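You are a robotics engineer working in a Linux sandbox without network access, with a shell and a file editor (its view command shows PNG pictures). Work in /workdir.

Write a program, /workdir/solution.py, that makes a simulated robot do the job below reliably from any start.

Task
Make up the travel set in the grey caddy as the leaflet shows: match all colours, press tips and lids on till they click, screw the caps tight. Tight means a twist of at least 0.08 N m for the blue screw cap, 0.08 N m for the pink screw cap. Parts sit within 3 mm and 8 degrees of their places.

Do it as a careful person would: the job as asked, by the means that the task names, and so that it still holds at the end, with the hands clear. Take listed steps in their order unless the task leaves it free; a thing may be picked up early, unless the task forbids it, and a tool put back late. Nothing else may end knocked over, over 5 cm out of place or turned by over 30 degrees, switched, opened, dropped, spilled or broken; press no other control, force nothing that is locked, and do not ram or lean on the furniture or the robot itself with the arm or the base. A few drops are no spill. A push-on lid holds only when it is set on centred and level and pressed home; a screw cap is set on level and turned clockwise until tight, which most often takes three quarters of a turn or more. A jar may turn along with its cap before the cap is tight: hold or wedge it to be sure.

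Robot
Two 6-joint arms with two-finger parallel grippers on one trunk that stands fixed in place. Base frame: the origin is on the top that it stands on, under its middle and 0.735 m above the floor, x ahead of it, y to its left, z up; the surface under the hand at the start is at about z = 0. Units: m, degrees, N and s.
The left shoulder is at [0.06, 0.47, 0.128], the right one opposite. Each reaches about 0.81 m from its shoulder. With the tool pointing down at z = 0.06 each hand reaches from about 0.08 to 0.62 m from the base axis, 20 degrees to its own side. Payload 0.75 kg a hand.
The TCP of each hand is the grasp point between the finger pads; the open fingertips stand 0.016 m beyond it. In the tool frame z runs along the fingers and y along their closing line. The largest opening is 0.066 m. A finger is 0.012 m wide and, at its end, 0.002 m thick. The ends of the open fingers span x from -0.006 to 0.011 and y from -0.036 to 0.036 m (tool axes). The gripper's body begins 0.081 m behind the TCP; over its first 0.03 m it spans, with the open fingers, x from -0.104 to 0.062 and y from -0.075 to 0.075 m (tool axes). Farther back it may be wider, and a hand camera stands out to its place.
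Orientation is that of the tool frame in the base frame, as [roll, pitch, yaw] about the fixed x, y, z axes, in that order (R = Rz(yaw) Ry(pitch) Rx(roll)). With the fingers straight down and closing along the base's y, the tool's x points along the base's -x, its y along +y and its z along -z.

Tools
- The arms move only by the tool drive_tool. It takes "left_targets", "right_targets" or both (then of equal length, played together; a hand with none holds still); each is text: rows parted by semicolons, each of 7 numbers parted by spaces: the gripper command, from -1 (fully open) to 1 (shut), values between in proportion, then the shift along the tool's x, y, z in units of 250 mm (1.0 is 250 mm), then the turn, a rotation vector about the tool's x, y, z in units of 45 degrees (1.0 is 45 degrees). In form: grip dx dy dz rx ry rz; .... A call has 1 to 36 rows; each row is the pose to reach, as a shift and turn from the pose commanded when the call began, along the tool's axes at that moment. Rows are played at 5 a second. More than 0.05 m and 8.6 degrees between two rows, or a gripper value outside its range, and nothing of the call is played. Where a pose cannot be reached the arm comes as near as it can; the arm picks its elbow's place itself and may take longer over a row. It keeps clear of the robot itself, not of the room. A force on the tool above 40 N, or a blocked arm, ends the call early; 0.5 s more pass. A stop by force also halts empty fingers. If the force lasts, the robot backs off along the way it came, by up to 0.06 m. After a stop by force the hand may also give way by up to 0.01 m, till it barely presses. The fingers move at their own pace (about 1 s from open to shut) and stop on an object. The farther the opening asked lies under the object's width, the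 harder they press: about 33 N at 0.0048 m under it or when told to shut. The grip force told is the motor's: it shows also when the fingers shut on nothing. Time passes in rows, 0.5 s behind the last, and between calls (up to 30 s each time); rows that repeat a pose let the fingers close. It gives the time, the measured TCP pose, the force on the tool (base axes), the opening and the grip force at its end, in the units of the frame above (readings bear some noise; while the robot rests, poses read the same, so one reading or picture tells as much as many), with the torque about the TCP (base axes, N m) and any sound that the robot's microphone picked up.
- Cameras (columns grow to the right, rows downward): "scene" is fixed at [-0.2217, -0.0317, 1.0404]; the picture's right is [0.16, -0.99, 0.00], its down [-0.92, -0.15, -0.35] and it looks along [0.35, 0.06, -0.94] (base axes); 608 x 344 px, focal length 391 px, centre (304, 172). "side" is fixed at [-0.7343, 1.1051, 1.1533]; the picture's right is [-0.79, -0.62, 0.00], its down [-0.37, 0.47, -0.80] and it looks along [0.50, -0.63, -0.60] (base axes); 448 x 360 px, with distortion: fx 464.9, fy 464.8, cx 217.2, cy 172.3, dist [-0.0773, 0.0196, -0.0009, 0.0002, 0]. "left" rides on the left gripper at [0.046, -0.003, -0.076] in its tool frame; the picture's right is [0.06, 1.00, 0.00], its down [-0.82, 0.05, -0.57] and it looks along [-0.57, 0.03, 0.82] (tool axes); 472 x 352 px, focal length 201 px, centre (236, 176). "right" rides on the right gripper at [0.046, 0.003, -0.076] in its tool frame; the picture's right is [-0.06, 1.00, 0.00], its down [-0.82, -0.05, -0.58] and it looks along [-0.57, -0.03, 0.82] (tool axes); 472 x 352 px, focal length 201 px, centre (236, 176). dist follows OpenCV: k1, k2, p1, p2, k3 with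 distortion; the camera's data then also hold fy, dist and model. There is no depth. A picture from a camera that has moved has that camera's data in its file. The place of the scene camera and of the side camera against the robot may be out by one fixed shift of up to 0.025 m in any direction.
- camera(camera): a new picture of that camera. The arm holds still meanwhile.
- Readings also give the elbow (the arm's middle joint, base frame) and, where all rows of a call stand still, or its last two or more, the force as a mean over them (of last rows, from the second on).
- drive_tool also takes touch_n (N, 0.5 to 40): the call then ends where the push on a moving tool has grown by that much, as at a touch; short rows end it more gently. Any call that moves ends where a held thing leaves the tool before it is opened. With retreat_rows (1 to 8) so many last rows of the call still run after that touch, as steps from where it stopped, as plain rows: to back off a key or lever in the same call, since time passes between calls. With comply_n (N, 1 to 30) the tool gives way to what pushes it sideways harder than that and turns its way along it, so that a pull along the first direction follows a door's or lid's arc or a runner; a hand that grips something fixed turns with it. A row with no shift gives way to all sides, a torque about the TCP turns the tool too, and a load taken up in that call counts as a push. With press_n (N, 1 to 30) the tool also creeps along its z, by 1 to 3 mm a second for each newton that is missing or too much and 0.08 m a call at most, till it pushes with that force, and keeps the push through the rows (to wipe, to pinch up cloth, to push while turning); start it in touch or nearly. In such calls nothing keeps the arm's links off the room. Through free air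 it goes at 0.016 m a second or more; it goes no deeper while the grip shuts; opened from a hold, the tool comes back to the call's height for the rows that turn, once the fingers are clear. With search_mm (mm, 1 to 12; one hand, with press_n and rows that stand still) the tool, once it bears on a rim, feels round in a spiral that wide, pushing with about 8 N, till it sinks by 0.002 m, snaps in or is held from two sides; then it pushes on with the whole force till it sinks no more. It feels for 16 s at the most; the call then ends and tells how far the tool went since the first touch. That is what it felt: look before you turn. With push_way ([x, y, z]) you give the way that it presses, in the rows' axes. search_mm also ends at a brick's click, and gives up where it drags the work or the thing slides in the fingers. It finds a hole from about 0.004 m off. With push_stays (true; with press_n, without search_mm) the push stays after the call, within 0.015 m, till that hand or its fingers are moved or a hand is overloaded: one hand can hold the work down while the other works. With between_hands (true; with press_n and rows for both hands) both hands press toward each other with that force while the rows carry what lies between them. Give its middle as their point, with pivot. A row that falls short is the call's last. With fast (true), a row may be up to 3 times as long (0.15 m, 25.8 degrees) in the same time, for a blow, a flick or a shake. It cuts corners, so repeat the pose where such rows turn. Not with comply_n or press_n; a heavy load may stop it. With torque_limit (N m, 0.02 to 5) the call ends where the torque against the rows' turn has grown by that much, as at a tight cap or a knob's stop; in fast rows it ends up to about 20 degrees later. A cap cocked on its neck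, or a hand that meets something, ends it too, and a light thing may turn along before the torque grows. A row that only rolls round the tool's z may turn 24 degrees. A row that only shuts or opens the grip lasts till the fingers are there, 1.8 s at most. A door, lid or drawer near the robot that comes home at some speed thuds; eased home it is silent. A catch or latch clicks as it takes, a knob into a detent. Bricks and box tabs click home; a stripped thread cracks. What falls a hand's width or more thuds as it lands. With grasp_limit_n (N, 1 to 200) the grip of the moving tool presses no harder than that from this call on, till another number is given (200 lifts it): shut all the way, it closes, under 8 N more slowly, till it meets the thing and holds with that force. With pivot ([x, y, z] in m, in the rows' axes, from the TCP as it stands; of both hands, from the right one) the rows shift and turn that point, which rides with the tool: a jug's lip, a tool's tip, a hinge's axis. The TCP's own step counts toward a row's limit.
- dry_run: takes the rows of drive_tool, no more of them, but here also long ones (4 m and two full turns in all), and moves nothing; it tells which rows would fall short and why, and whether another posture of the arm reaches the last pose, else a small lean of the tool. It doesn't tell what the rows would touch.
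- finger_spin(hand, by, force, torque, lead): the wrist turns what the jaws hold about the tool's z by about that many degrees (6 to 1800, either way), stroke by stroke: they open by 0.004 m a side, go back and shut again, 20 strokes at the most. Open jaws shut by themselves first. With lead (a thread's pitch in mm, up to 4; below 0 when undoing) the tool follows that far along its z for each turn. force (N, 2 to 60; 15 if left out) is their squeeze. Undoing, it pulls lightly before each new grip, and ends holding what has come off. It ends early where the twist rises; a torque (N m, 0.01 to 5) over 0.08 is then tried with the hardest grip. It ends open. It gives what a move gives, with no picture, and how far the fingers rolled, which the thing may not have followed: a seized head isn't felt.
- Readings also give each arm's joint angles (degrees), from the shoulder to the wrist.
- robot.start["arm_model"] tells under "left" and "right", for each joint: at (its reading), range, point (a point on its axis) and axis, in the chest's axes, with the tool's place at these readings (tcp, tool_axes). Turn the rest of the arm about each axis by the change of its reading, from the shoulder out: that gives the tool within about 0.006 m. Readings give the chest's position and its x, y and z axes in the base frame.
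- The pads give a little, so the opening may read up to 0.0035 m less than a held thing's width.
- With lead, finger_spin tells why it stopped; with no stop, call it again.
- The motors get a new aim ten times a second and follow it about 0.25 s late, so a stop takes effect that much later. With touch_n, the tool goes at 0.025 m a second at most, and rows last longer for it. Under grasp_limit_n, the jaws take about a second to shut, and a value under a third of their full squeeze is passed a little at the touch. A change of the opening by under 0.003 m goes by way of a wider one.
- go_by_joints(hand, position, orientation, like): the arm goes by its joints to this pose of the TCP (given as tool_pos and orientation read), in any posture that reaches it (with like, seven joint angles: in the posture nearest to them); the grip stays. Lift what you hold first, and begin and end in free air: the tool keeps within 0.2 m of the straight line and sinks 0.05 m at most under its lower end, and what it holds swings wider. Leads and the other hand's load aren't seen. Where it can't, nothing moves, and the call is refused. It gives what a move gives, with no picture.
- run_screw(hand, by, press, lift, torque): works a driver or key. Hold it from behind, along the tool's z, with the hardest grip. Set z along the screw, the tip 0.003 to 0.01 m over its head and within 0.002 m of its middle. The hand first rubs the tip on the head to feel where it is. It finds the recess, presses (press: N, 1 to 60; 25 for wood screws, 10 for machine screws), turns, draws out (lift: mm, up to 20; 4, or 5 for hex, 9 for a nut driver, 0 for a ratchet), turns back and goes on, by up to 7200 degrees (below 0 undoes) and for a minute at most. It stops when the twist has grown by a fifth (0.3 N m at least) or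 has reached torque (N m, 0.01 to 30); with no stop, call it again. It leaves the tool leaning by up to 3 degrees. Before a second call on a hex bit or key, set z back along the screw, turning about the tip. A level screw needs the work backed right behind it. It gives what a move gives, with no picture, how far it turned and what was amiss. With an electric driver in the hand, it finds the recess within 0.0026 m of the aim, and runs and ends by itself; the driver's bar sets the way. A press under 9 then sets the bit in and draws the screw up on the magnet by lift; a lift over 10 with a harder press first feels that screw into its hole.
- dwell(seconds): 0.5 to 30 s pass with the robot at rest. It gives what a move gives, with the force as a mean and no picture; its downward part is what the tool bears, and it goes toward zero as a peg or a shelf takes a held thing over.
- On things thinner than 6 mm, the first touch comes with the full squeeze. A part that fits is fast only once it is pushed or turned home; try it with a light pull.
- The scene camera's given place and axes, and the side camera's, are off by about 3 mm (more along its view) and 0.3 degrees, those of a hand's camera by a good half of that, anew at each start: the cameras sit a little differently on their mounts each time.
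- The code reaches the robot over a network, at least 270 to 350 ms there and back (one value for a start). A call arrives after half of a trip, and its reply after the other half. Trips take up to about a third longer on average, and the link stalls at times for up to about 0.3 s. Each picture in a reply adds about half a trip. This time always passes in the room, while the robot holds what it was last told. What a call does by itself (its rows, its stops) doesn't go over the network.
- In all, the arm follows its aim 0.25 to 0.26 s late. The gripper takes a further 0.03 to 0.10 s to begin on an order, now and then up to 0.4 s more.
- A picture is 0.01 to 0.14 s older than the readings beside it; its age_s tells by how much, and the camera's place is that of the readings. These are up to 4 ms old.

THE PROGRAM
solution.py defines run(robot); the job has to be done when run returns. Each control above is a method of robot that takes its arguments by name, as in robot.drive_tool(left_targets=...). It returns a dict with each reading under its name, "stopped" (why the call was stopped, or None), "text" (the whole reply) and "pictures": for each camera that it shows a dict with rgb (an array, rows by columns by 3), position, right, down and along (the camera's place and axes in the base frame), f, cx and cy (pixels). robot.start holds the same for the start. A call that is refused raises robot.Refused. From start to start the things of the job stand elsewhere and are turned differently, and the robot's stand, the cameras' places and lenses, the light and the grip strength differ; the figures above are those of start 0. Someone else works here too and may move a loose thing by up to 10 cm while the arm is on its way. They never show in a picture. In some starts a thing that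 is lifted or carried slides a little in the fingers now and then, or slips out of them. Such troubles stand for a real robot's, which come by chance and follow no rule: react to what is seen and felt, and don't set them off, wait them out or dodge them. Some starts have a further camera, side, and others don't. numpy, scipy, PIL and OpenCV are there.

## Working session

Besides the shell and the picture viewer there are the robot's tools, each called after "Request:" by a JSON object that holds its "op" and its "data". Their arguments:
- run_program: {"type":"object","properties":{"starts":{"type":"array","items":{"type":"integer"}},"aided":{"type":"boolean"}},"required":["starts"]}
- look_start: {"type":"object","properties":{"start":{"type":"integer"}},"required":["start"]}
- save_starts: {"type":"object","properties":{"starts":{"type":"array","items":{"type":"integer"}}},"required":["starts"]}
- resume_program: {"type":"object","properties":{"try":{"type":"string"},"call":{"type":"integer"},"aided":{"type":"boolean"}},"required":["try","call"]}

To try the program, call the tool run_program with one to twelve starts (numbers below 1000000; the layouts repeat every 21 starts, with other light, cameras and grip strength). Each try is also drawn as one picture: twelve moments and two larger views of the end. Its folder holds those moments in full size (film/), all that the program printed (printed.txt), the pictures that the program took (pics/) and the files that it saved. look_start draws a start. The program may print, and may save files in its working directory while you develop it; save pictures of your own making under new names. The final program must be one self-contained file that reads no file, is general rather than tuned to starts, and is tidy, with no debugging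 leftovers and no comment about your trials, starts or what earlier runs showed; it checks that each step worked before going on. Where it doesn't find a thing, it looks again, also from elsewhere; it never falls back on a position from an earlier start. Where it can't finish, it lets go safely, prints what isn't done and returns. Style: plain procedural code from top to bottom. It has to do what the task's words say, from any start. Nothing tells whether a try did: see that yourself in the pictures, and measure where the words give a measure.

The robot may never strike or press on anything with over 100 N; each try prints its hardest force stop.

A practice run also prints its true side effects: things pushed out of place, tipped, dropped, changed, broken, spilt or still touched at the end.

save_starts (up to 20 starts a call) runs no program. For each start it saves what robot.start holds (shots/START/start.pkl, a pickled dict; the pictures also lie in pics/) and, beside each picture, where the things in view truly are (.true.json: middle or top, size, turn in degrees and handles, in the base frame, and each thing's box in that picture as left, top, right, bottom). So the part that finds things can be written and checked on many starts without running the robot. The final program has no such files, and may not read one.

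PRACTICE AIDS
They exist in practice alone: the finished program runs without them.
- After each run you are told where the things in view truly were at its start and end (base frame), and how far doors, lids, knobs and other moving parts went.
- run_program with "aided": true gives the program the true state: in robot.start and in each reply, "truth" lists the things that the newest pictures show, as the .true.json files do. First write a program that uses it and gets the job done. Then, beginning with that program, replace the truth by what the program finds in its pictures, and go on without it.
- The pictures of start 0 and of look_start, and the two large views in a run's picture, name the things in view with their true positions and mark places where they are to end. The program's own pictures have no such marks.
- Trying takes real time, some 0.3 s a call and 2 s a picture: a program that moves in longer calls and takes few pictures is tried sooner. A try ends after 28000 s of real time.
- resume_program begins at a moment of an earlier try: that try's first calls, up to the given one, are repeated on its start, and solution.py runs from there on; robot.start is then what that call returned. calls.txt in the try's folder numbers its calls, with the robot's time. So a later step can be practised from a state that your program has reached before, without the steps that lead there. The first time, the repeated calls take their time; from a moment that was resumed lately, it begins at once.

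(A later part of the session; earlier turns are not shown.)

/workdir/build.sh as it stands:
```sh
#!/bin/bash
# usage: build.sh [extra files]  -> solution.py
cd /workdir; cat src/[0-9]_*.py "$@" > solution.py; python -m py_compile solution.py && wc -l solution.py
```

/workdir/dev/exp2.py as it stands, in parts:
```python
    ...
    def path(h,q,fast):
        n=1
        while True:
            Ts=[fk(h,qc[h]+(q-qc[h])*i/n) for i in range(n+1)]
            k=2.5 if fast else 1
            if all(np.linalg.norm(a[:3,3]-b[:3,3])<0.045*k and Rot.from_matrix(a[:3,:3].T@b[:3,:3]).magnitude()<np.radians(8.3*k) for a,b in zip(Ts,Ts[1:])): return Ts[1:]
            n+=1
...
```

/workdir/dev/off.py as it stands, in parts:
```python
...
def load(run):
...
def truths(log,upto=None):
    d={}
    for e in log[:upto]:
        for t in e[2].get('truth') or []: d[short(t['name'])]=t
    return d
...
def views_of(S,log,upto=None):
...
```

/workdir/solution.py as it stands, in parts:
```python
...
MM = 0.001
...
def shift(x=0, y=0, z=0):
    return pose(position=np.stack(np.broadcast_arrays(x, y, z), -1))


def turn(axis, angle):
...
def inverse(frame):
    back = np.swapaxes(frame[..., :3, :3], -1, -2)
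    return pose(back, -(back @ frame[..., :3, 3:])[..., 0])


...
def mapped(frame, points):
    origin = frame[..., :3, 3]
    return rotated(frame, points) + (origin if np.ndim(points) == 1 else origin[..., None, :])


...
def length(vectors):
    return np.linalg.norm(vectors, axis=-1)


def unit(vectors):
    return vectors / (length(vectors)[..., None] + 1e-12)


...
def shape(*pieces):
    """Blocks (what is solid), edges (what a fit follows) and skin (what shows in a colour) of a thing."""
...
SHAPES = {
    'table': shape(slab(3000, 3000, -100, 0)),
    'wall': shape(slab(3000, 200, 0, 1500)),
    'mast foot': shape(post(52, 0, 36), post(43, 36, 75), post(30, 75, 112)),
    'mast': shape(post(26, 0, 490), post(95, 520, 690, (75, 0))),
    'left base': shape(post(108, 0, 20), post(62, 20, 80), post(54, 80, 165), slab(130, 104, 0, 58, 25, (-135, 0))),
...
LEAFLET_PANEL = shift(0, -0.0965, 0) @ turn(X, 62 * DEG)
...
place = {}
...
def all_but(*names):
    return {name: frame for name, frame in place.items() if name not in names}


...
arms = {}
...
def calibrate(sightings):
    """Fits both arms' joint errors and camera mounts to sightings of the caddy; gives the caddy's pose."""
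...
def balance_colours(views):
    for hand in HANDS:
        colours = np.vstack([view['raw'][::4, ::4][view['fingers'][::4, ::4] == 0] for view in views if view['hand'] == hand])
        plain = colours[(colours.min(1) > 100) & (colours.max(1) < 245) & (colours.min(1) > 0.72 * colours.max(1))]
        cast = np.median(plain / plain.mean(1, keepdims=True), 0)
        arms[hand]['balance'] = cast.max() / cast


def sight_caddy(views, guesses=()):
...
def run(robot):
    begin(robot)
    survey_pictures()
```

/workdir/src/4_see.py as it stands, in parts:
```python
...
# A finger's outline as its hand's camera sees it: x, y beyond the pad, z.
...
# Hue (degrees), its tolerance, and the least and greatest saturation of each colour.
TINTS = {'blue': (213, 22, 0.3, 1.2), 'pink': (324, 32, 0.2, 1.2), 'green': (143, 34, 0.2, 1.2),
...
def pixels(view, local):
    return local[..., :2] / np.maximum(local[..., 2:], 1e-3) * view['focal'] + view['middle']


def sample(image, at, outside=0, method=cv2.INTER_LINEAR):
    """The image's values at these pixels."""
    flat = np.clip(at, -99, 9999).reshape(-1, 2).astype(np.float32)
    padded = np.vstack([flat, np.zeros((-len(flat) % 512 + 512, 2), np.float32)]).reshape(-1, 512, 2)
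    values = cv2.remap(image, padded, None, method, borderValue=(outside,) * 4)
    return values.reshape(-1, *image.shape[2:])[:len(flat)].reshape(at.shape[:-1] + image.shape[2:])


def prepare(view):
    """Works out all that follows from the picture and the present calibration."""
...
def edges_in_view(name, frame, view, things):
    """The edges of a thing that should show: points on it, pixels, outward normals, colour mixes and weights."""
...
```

```bash
cd /workdir; python - <<'E'
s=open('src/4_see.py').read()
old=s[s.index("FINGER_OUTLINE = "):s.index("# Hue (degrees)")]
s=s.replace(old,"""FINGER_OUTLINE = np.array([(-1.2, 0, 15.5), (7.2, 0, 15.5), (7.2, 2, 15.5), (25.5, 19, -36), (32, 90, -49), (-13, 90, -62),
                           (-13, 8, -64), (-24, 7.5, -56), (-25, 6.7, -51)]) * MM
""")
open('src/4_see.py','w').write(s)
E
./build.sh; cat >> dev/off.py <<'E'
import os
def calibrated(S,run,upto=None,n=14):
    "views with the calibration of the first n pictures (cached)"
    log=load(run);V=views_of(S,log,upto);f='v/cal_%s.pkl'%run.replace('runs/','')
    if not os.path.exists(f):
        S.balance_colours(V[:n]);sg=S.sight_caddy(V[:n]);c=S.calibrate(sg);sg=S.sight_caddy(V[:n],[c]);c=S.calibrate(sg)
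        pickle.dump((c,{h:{k:S.arms[h][k] for k in('error','flex','base','mount','balance')} for h in S.HANDS}),open(f,'wb'))
    c,a=pickle.load(open(f,'rb'))
    for h in a: S.arms[h].update(a[h])
    S.place['caddy']=c
    return log,[S.prepare(v) for v in V]
def true_frame(S,t,tr):
    "truth pose (upright) in the calibrated frame, through the caddy"
    c=tr['caddy'];W=S.place['caddy']@S.inverse(S.shift(*c['centre'][:2],0)@S.turn(2,c['yaw']*S.DEG))
    W=S.shift(*(S.place['caddy'][:2,3]-c['centre'][:2]),0)
    return W@S.shift(*t['centre'][:2],t['foot_top_z'][0])@S.turn(2,t['yaw']*S.DEG)
def overlay(S,v,names,scale=3,box=None,things=None,frames=None):
    im=cv2.resize(v['raw'][...,::-1],None,fx=scale,fy=scale,interpolation=cv2.INTER_CUBIC)
    for n in names:
        T=(frames or {}).get(n,S.place.get(n))
        if T is None: continue
        p,at,nn,mx,sz=S.edges_in_view(n,T,v,S.all_but(n) if things is None else things)
        for a in at: cv2.circle(im,(int((a[0]+0.5)*scale),int((a[1]+0.5)*scale)),1,(0,0,255),-1)
    return im
def patch_of(S,v,n,T,size=240,r=None,things=None,draw=True):
    loc=S.mapped(S.inverse(v['camera'])@T,S.SHAPES[n]['centre']);u=S.pixels(v,loc)
    r=r or int(min(150,max(12,1.25*S.length(S.SHAPES[n]['half'])*201/S.length(loc))));sc=size/(2*r)
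    M=np.array([[sc,0,size/2-sc*u[0]],[0,sc,size/2-sc*u[1]]]);im=cv2.warpAffine(np.ascontiguousarray(v['raw'][...,::-1]),M,(size,size),flags=cv2.INTER_CUBIC)
    if draw:
        for a in S.edges_in_view(n,T,v,S.all_but(n) if things is None else things)[1]: cv2.circle(im,tuple((M@[*a,1]*8).astype(int).tolist()),7,(0,0,255),-1,cv2.LINE_AA,3)
    return im
def sheet(ims,cols,out='v/a.png'):
    ims=list(ims)
    while len(ims)%cols: ims.append(ims[0]*0)
    cv2.imwrite(out,np.vstack([np.hstack(ims[i:i+cols]) for i in range(0,len(ims),cols)]))
E
cat > t18.py <<'E'
import sys;sys.path.insert(0,'dev')
from off import *
import solution as S
from solution import *
def rect(V,T,xs,ys):
    P=mapped(T,np.stack([*np.meshgrid(xs*MM,ys*MM),np.zeros((len(ys),len(xs)))],-1).reshape(-1,3));out=np.zeros((len(P),3));best=np.zeros(len(P))
    for v in V:
        loc=mapped(inverse(v['camera']),P);at=pixels(v,loc);w=(sample(v['fingers'],at,2,0)==0)*(loc[:,2]>0.02)*np.maximum(unit(v['camera'][:3,3]-P)@T[:3,2],0)/length(loc)**2
        k=w>best;out[k]=sample(v['rgb'],at[k]);best[k]=w[k]
    im=np.ascontiguousarray(out.reshape(len(ys),len(xs),3)[...,::-1].astype(np.uint8))
    for x in range(-200,201,50):
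        for y in range(-100,301,50):
            cv2.drawMarker(im,(int((x-xs[0])/(xs[1]-xs[0])),int((y-ys[0])/(ys[1]-ys[0]))),(0,0,255),0,8 if x or y else 20)
    return im
ims=[]
for run in('006_start1','006_start7'):
    log,V=calibrated(S,run);tr=truths(log)
    a=rect(V,true_frame(S,tr['leaflet'],tr)@LEAFLET_PANEL,np.arange(-230,230,0.6),np.arange(320,-20,-0.6))
    b=[rect(V,true_frame(S,tr[n],tr)@shift(z=z),np.arange(-115,115,0.5),np.arange(115,-115,-0.5)) for n,z in(('left board',0.014),('right board',0.013))]
    ims.append(np.hstack([a]+[cv2.copyMakeBorder(x,0,a.shape[0]-x.shape[0],0,0,0) for x in b]))
sheet(ims,1)
E
python t18.py && echo ok
```

```text
837 solution.py
ok
```

View /workdir/v/a.png

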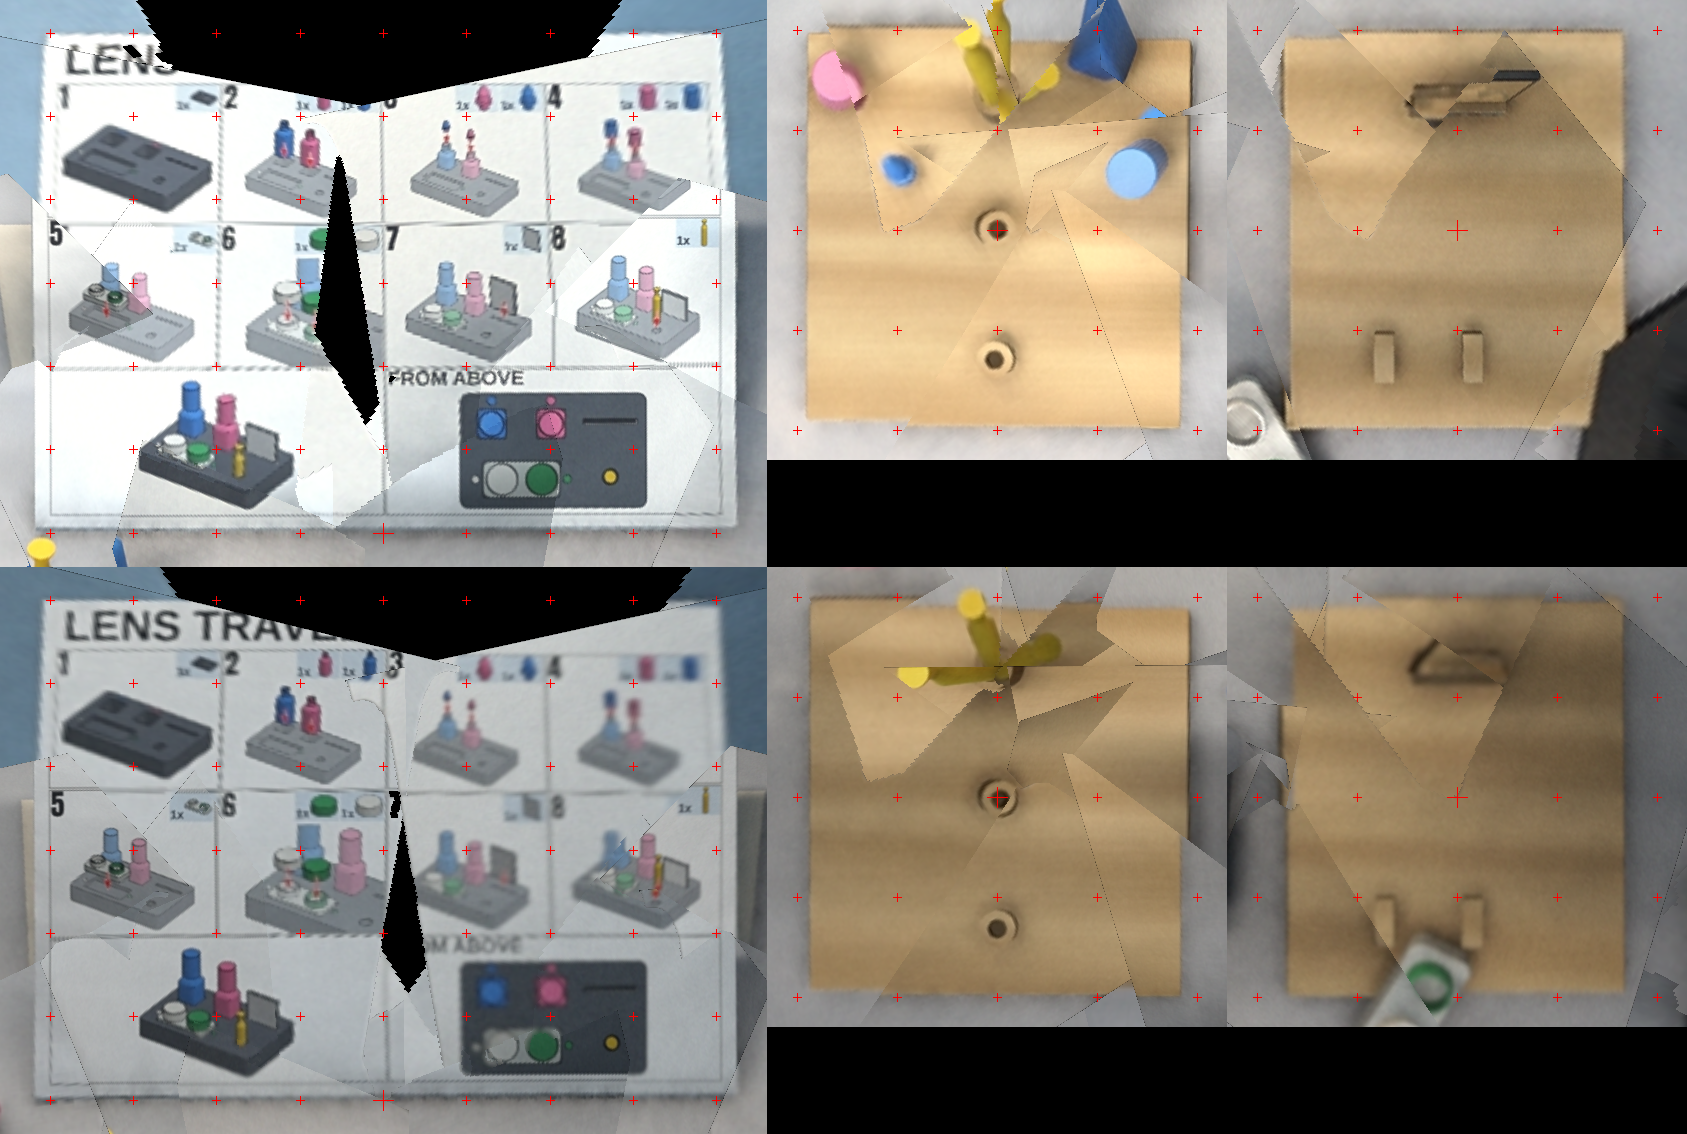

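```bash
cd /workdir && ls && ls src dev && wc -l src/* dev/rec.py dev/off.py && cat build.sh && cat src/1_geom.py src/2_shapes.py
```

```text
__pycache__
build.sh
crop.py
dev
mont.py
pics
runs
shots
solution.py
src
start0
t1.py
t10.py
t11.py
t12.py
t13.py
t14.py
t15.py
t16.py
t17.py
t18.py
t2.py
t3.py
t4.py
t5.py
t6.py
t7.py
t8.py
t9.py
truth.py
v
dev:
cadfit.py
collect1.py
errfit.py
exp2.py
kin.py
off.py
rec.py
topdown.py

src:
1_geom.py
2_shapes.py
3_move.py
4_see.py
5_find.py
9_run.py
  156 src/1_geom.py
  189 src/2_shapes.py
  199 src/3_move.py
  161 src/4_see.py
   93 src/5_find.py
   39 src/9_run.py
   42 dev/rec.py
   64 dev/off.py
  943 total
#!/bin/bash
# usage: build.sh [extra files]  -> solution.py
cd /workdir; cat src/[0-9]_*.py "$@" > solution.py; python -m py_compile solution.py && wc -l solution.py
"""Makes up the lens travel set in its caddy.

Poses are 4 x 4 matrices in the base frame, in metres; the tables of shapes are in millimetres.
"""
import cv2
import numpy as np
from scipy.optimize import least_squares
from scipy.spatial.transform import Rotation

MM = 0.001
DEG = np.pi / 180
X, Y, Z = 0, 1, 2


# ---------------------------------------------------------------- poses

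def pose(rotation=np.eye(3), position=(0, 0, 0)):
    rotation, position = np.asarray(rotation, float), np.asarray(position, float)
    result = np.zeros(np.broadcast_shapes(rotation.shape[:-2], position.shape[:-1]) + (4, 4))
    result[..., :3, :3] = rotation
    result[..., :3, 3] = position
    result[..., 3, 3] = 1
    return result


def shift(x=0, y=0, z=0):
    return pose(position=np.stack(np.broadcast_arrays(x, y, z), -1))


def turn(axis, angle):
    result = pose(position=np.zeros(np.shape(angle) + (3,)))
    i, j = (axis + 1) % 3, (axis + 2) % 3
    result[..., i, i] = result[..., j, j] = np.cos(angle)
    result[..., j, i] = np.sin(angle)
    result[..., i, j] = -np.sin(angle)
    return result


def inverse(frame):
    back = np.swapaxes(frame[..., :3, :3], -1, -2)
    return pose(back, -(back @ frame[..., :3, 3:])[..., 0])


def rotated(frame, vectors):
    return np.asarray(vectors, float) @ np.swapaxes(frame[..., :3, :3], -1, -2)


def mapped(frame, points):
    origin = frame[..., :3, 3]
    return rotated(frame, points) + (origin if np.ndim(points) == 1 else origin[..., None, :])


def nudged(frame, step):
    """The frame shifted by step[:3] and turned about its origin by step[3:], in the outer axes."""
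    step = np.asarray(step, float)
    spin = Rotation.from_rotvec(step[..., 3:].reshape(-1, 3)).as_matrix().reshape(step.shape[:-1] + (3, 3))
    return pose(spin @ frame[..., :3, :3], frame[..., :3, 3] + step[..., :3])


def offset(frame, base):
    """The step that nudges base into frame."""
    spin = Rotation.from_matrix(frame[:3, :3] @ base[:3, :3].T).as_rotvec()
    return np.r_[frame[:3, 3] - base[:3, 3], spin]


def length(vectors):
    return np.linalg.norm(vectors, axis=-1)


def unit(vectors):
    return vectors / (length(vectors)[..., None] + 1e-12)


def lean(frame):
    return np.arccos(np.clip(frame[..., 2, 2], -1, 1))


def heading(frame):
    return np.arctan2(frame[..., 1, 0] - frame[..., 0, 1], frame[..., 0, 0] + frame[..., 1, 1])


def upright(frame):
    return pose(position=frame[:3, 3]) @ turn(Z, heading(frame))


def pointing_down(x, y, z, yaw, pitch=0, roll=0):
    return shift(x, y, z) @ turn(Z, yaw * DEG) @ turn(Y, pitch * DEG) @ turn(X, roll * DEG) @ turn(Y, np.pi)


# ---------------------------------------------------------------- arms

HANDS = ('left', 'right')
SIDE = {'left': 1.0, 'right': -1.0}
SHOULDER = {hand: np.array([0.06, 0.47 * SIDE[hand], 0.128]) for hand in HANDS}
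ELBOW, FOREARM, HAND_LENGTH = (0.05955, 0.3), 0.3, 0.1998
JOINT_RANGE = np.array([[-170, -95, 14, -120, 10, -171], [170, 66, 172, 120, 123, 171]]) * DEG
TOOL_SKEW = -0.0008


def links(hand, q):
    """Frames of the upper arm, forearm, forearm end, wrist and tool."""
    q, sense = np.asarray(q, float), -SIDE[hand]
    upper = shift(*SHOULDER[hand]) @ turn(Z, sense * q[..., 0]) @ turn(Y, q[..., 1])
    fore = upper @ shift(ELBOW[0], 0, ELBOW[1]) @ turn(Y, q[..., 2])
    end = fore @ shift(z=FOREARM) @ turn(Z, sense * q[..., 3])
    wrist = end @ turn(Y, q[..., 4])
    tool = wrist @ turn(Z, sense * (q[..., 5] - TOOL_SKEW)) @ shift(z=HAND_LENGTH) @ turn(Y, TOOL_SKEW)
    return upper, fore, end, wrist, tool


def forward(hand, q):
    return links(hand, q)[4]


def backward(hand, tool):
    """Joint angles for a tool pose; NaN where it is out of reach."""
    sense = -SIDE[hand]
    wrist = tool @ turn(Y, -TOOL_SKEW) @ shift(z=-HAND_LENGTH)
    at = wrist[..., :3, 3] - SHOULDER[hand]
    bearing, radius = np.arctan2(at[..., 1], at[..., 0]), length(at[..., :2])
    upper, crook = np.hypot(*ELBOW), np.arctan2(*ELBOW)
    cosine = (length(at) ** 2 - upper ** 2 - FOREARM ** 2) / (2 * upper * FOREARM)
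    bend = np.arccos(np.where(abs(cosine) <= 1, cosine, np.nan))
    q1 = np.arctan2(radius, at[..., 2]) - np.arctan2(FOREARM * np.sin(bend), upper + FOREARM * cosine) - crook
    rest = inverse(turn(Z, bearing) @ turn(Y, q1 + bend + crook)) @ wrist
    return np.stack([sense * bearing, q1, bend + crook, sense * np.arctan2(rest[..., 1, 2], rest[..., 0, 2]),
                     lean(rest), sense * np.arctan2(rest[..., 2, 1], -rest[..., 2, 0]) + TOOL_SKEW], -1)


def within_range(q, spare=0.0):
    return np.all((q >= JOINT_RANGE[0] + spare) & (q <= JOINT_RANGE[1] - spare), -1)


def joint_axes(hand, q):
    """Axis of each joint and a point on it."""
    upper, fore, end, wrist, _ = links(hand, q)
    sense = -SIDE[hand]
    axes = [np.broadcast_to([0, 0, sense], upper.shape[:-2] + (3,)), upper[..., :3, 1], fore[..., :3, 1],
            sense * fore[..., :3, 2], wrist[..., :3, 1], sense * wrist[..., :3, 2]]
    return np.stack(axes, -2), np.stack([f[..., :3, 3] for f in (upper, upper, fore, end, end, end)], -2)


def jacobian(hand, q, point):
    axes, origins = joint_axes(hand, q)
    return np.vstack([np.cross(axes, point - origins).T, axes.T])


def weight_torques(hand, q):
    upper, fore, _, wrist, tool = links(hand, q)
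    axes, origins = joint_axes(hand, q)
    torques = np.zeros(np.shape(q))
    for mass, frame, centre, last in ((0.8, upper, (0.04, 0, 0.204), 1), (0.74, fore, (0, 0, 0.18), 2),
                                      (0.12, wrist, (0, 0, 0.045), 4), (0.68, tool, (-0.02, 0, -0.1), 5)):
        moments = np.cross(mapped(frame, centre)[..., None, :] - origins, [0, 0, -9.81 * mass])
        torques += (moments * axes).sum(-1) * (np.arange(6) <= last)
    return torques


# ---------------------------------------------------------------- shapes

# How an edge shows: the mix of red, green and blue that is higher on its inner side (none: any step in brightness).
EDGE_MIX = {'blue': (-1, 0, 1), 'pink': (0.8, -1.2, 0.4), 'green': (-0.7, 1.2, -0.5), 'yellow': (0.5, 0.6, -1.1),
            'wood': (1, 0, -1), 'white': (0.3, 0.3, 0.4), 'dark': (-0.35, -0.35, -0.35), 'any': (0, 0, 0)}


def piece(profile, colour=None, core=(0, 0), at=(0, 0), marks=None, solid=True, hull=True):
    """A body swept round a rounded rectangle, whose straight sides have the half lengths core.

    The profile lists (corner radius, height[, share of the core]), outward along the bottom, up, and inward over
    the top. Its outline shows in colour; marks tells how the rims at some points of the profile show.
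    """
    profile = np.array([(*point, 1)[:3] for point in profile], float)
    marks = marks or {}
    blocks = [(*at, *np.multiply(core, max(a[2], b[2]) if a[2] == b[2] else (a[2] + b[2]) / 2), a[0], b[0], a[1], b[1])
              for a, b in zip(profile, profile[1:]) if solid and b[1] > a[1]]
    if not colour and not marks:
        return {'blocks': np.reshape(blocks, (-1, 8)) * MM}
    spacing = max(3.0, max(core) / 9)
    rings, ring_marks = [], []
    for k, (a, b) in enumerate(zip(profile, profile[1:])):
        span = np.hypot(b[0] - a[0] + (b[2] - a[2]) * max(core), b[1] - a[1])
        cuts = int(np.ceil(span / spacing)) if colour else 1
        rings += [a + (b - a) * i / cuts for i in range(cuts)]
        ring_marks += [marks.get(k, '')] + [''] * (cuts - 1)
    rings = np.array(rings + [profile[-1]])
    arc = 4 if max(core) else 8 if profile[:, 0].max() > 4.5 else 4
    anchors, rays = [], []
    for quarter, signs in enumerate(((1, 1), (-1, 1), (-1, -1), (1, -1))):
        corner, following = np.multiply(core, signs), np.multiply(core, (-signs[1], signs[0]))
        cuts = int(np.ceil(length(following - corner) / spacing))
        anchors += [corner] * arc + [corner + (following - corner) * i / cuts for i in range(cuts)]
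        rays += [(quarter + i / arc) * np.pi / 2 for i in range(arc)] + [(quarter + 1) * np.pi / 2] * cuts
    rays = np.stack([np.cos(rays), np.sin(rays), np.zeros(len(rays))], -1)
    grid = np.c_[anchors, np.zeros(len(rays))] * rings[:, 2, None, None] + rays * rings[:, 0, None, None] * (1 + 0.2 / arc ** 2)
    grid = (grid + np.c_[np.tile(at, (len(rings), 1)), rings[:, 1]][:, None]) * MM
    ahead = np.roll(grid, -1, 1)
    areas = np.cross(ahead[1:] - grid[:-1], grid[1:] - ahead[:-1]) / 2
    normals = unit(areas)
    count, outlined = len(rays), bool(colour and hull)
    rim_mix = np.repeat(np.array([EDGE_MIX[mark or colour or 'any'] for mark in ring_marks[1:]], float)[:, None], count, 1)
    rim_convex = (normals[:-1] * unit(grid[2:] - grid[1:-1])).sum(-1) < -0.02
    rim_rule = np.where(np.array(ring_marks[1:])[:, None] != '', 2, rim_convex * outlined)
    before = np.roll(normals, 1, 1)
    side_rule = ((before * unit((ahead - grid)[1:] + (ahead - grid)[:-1])).sum(-1) < -0.02) * outlined
    rims = [(grid + ahead)[1:-1] / 2, (ahead - grid)[1:-1], normals[:-1], normals[1:],
            np.broadcast_to(rays, rim_mix.shape), rim_mix, rim_rule[..., None]]
    sides = [(grid[1:] + grid[:-1]) / 2, grid[1:] - grid[:-1], normals, before, normals,
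             np.broadcast_to(EDGE_MIX[colour or 'any'], normals.shape), side_rule[..., None]]
    edges = np.vstack([np.concatenate(columns, -1).reshape(-1, 19) for columns in (rims, sides)])
    edges = edges[(edges[:, 18] > 0) & (length(edges[:, 3:6]) > 1e-5)]
    skin = np.concatenate([(grid[1:] + grid[:-1] + ahead[1:] + ahead[:-1]) / 4, areas], -1).reshape(-1, 6)
    return {'blocks': np.reshape(blocks, (-1, 8)) * MM, 'edges': edges, 'colour': colour,
            'skin': skin[length(skin[:, 3:]) > 1e-9]}


def slab(width, depth, bottom, top, radius=0.5, at=(0, 0), **looks):
    return piece([(0, bottom, 0), (radius, bottom), (radius, top), (0, top, 0)],
                 core=(width / 2 - radius, depth / 2 - radius), at=at, **looks)


def post(radius, bottom, top, at=(0, 0), **looks):
    return slab(2 * radius, 2 * radius, bottom, top, radius, at, **looks)


def patch(width, depth, radius, height, at, mark):
    """A painted patch, or the mouth of a pocket, on a level face."""
    return piece([(radius + 0.4, height), (radius, height), (radius - 0.4, height)],
                 core=(width / 2 - radius, depth / 2 - radius), at=at, marks={1: mark}, solid=False)


def shape(*pieces):
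    """Blocks (what is solid), edges (what a fit follows) and skin (what shows in a colour) of a thing."""
    blocks = np.vstack([p['blocks'] for p in pieces])
    reach = blocks[:, 2:4] + blocks[:, 4:6].max(1, keepdims=True)
    low = np.r_[(blocks[:, :2] - reach).min(0), blocks[:, 6].min()]
    high = np.r_[(blocks[:, :2] + reach).max(0), blocks[:, 7].max()]
    result = {'blocks': blocks, 'centre': (low + high) / 2, 'half': (high - low) / 2, 'skin': {},
              'edges': np.vstack([p.get('edges', np.zeros((0, 19))) for p in pieces])}
    for colour in {p.get('colour') for p in pieces} - {None}:
        faces = np.vstack([p['skin'] for p in pieces if p.get('colour') == colour])
        total = np.cumsum(length(faces[:, 3:]))
        picks = faces[np.searchsorted(total, np.sort(np.arange(1, 241) * 0.6180339 % 1) * total[-1])]
        result['skin'][colour] = np.c_[picks[:, :3], unit(picks[:, 3:]) * total[-1] / len(picks)]
    return result


CADDY_TOP, BOARD_TOP = 28, 8
POCKETS = {'blue bottle': (-56, 24), 'pink bottle': (-2, 24), 'case': (-29, -26), 'mirror': (52, 26),
           'applicator': (52, -24)}
DOTS = {'blue': (-56, 45, 4), 'pink': (-2, 45, 4), 'white': (-71, -26, 3.5), 'green': (13, -26, 3.5)}
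WELLS = {'green lid': (17.5, 0), 'white lid': (-17.5, 0)}

SHAPES = {
    'table': shape(slab(3000, 3000, -100, 0)),
    'wall': shape(slab(3000, 200, 0, 1500)),
    'mast foot': shape(post(52, 0, 36), post(43, 36, 75), post(30, 75, 112)),
    'mast': shape(post(26, 0, 490), post(95, 520, 690, (75, 0))),
    'left base': shape(post(108, 0, 20), post(62, 20, 80), post(54, 80, 165), slab(130, 104, 0, 58, 25, (-135, 0))),
    'leaflet': shape(slab(424, 304, -160, 0, at=(0, 150))),
    'caddy': shape(slab(170, 104, 0, CADDY_TOP, 8, marks={2: 'any'}),
                   patch(26.7, 26.7, 2, CADDY_TOP, POCKETS['blue bottle'], 'dark'),
                   patch(26.7, 26.7, 2, CADDY_TOP, POCKETS['pink bottle'], 'dark'),
                   patch(71, 33, 2, CADDY_TOP, POCKETS['case'], 'dark'),
                   patch(48.8, 4.7, 1, CADDY_TOP, POCKETS['mirror'], 'dark'),
                   patch(13, 13, 6.5, CADDY_TOP, POCKETS['applicator'], 'dark'),
                   *[patch(2 * r, 2 * r, r, CADDY_TOP, (x, y), colour) for colour, (x, y, r) in DOTS.items()]),
    'left board': shape(slab(190, 200, 0, BOARD_TOP, colour='wood'), post(9, 8, 20, (0, 65)),
                        post(8, 8, 14, (0, 12)), post(8, 8, 14, (0, -42))),
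    'right board': shape(slab(170, 200, 0, BOARD_TOP, colour='wood'), slab(54, 12, 8, 22, at=(0, 66)),
                         slab(10, 24, 8, 12, at=(0, -62)), slab(10, 24, 8, 12, at=(-44, -62))),
    'case': shape(slab(70, 32, 0, 8, 6, marks={2: 'any'}),
                  *[piece([(12, 8), (12, 17), (10, 17), (10, 9)], name.split()[0], at=at) for name, at in WELLS.items()]),
    'mirror': shape(slab(48, 4, 0, 58, colour='dark')),
    'applicator': shape(piece([(0, 0), (5, 0), (5, 46), (2.5, 52), (2.5, 55), (6, 60), (0, 60)], 'yellow')),
}
SHAPES['right base'] = SHAPES['left base']
for _colour in ('blue', 'pink'):
    SHAPES[_colour + ' bottle'] = shape(
        piece([(0, 0, 0), (3, 0), (4, 1), (4, 45), (7.5, 50, 0), (7.5, 66, 0), (4.6, 66, 0), (4.6, 62, 0)], _colour,
              core=(9, 9), marks={6: 'dark'}))
    SHAPES[_colour + ' tip'] = shape(
        piece([(0, 0), (4.3, 0), (4.3, 7), (7.5, 7), (7.5, 8.5), (5.5, 8.5), (5.3, 15), (1.8, 24), (0, 24)], _colour))
    SHAPES[_colour + ' cap'] = shape(post(11.5, 0, 31, colour=_colour))
for _colour in ('green', 'white'):
    SHAPES[_colour + ' lid'] = shape(post(14.5, 0, 12, colour=_colour))

FURNITURE = {
    'table': pose(), 'wall': shift(0, -0.695, 0), 'mast foot': pose(), 'mast': shift(0, 0, 0.105) @ turn(Y, -19 * DEG),
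    'left base': shift(*SHOULDER['left'][:2], 0), 'right base': shift(*SHOULDER['right'][:2], 0),
}
LEAFLET_PANEL = shift(0, -0.0965, 0) @ turn(X, 62 * DEG)

# Where things stand now.
place = {}


def depth_outside(name, frame, points):
    """Signed distance of the points from a thing's blocks."""
    blocks = SHAPES[name]['blocks']
    local = mapped(inverse(frame), points)[..., None, :]
    dx, dy = (abs(local[..., k] - blocks[:, k]) - blocks[:, 2 + k] for k in (X, Y))
    up = np.clip((local[..., Z] - blocks[:, 6]) / (blocks[:, 7] - blocks[:, 6]), 0, 1)
    side = np.hypot(np.maximum(dx, 0), np.maximum(dy, 0)) + np.minimum(np.maximum(dx, dy), 0)
    side -= blocks[:, 4] + (blocks[:, 5] - blocks[:, 4]) * up
    dz = np.maximum(blocks[:, 6] - local[..., Z], local[..., Z] - blocks[:, 7])
    return (np.hypot(np.maximum(side, 0), np.maximum(dz, 0)) + np.minimum(np.maximum(side, dz), 0)).min(-1)


def distance(points, things, limit):
    """Distance of the points from the nearest of the things, up to the limit."""
    flat = points.reshape(-1, 3)
    result = np.full(len(flat), limit)
    low, high = flat.min(0, initial=9), flat.max(0, initial=-9)
    for name, frame in things.items():
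        middle = mapped(frame, SHAPES[name]['centre'])
        half = abs(frame[:3, :3]) @ SHAPES[name]['half'] + limit
        if (middle - half > high).any() or (middle + half < low).any():
            continue
        near = np.flatnonzero(abs(flat[:, Z] - middle[Z]) < half[Z])
        near = near[(abs(flat[near, Y] - middle[Y]) < half[Y]) & (abs(flat[near, X] - middle[X]) < half[X])]
        result[near] = np.minimum(result[near], depth_outside(name, frame, flat[near]))
    return result.reshape(points.shape[:-1])


def all_but(*names):
    return {name: frame for name, frame in place.items() if name not in names}


def finger_balls():
    """Balls (x, y beyond the pad, z, radius) that fill one finger."""
    balls = [(x, 20, -70, 14) for x in (-9, 9)]
    for back in (1, 4, 8, 13, 20, 28, 38, 50, 61):
        inner, outer = 0.09 * back, np.interp(back, (0, 10, 31, 50, 66), (2, 6.5, 15, 19, 21))
        radius = (outer - inner) / 2
        balls += [(x, inner + radius, 16 - back, radius)
                  for x in np.linspace(-2.5 - 0.36 * back + radius, 7.5 + 0.38 * back - radius, 4)]
    return np.array(balls) * MM


FINGER_BALLS = finger_balls()
HAND_BALLS = np.array([(x, y, -92, 16) for x in (-9, 9) for y in (-63, -42, -21, 0, 21, 42, 63)]
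                      + [(x, y, z, 23) for x, z in ((-86, -116), (-66, -126)) for y in (-9, 9)]
                      + [(48, 0, -78, 16), (-42, 0, -130, 18), (-6, 0, -120, 36), (0, 0, -160, 40), (0, 0, -200, 42)]) * MM
UPPER_BALLS = np.array([(0, 0, z, 32) for z in (80, 130, 180, 230)] + [(x, y, 298, 42) for x in (10, 60) for y in (-24, 24)]) * MM
FORE_BALLS = np.array([(0, 0, z, 42) for z in (50, 100, 150, 200, 250)]) * MM
```

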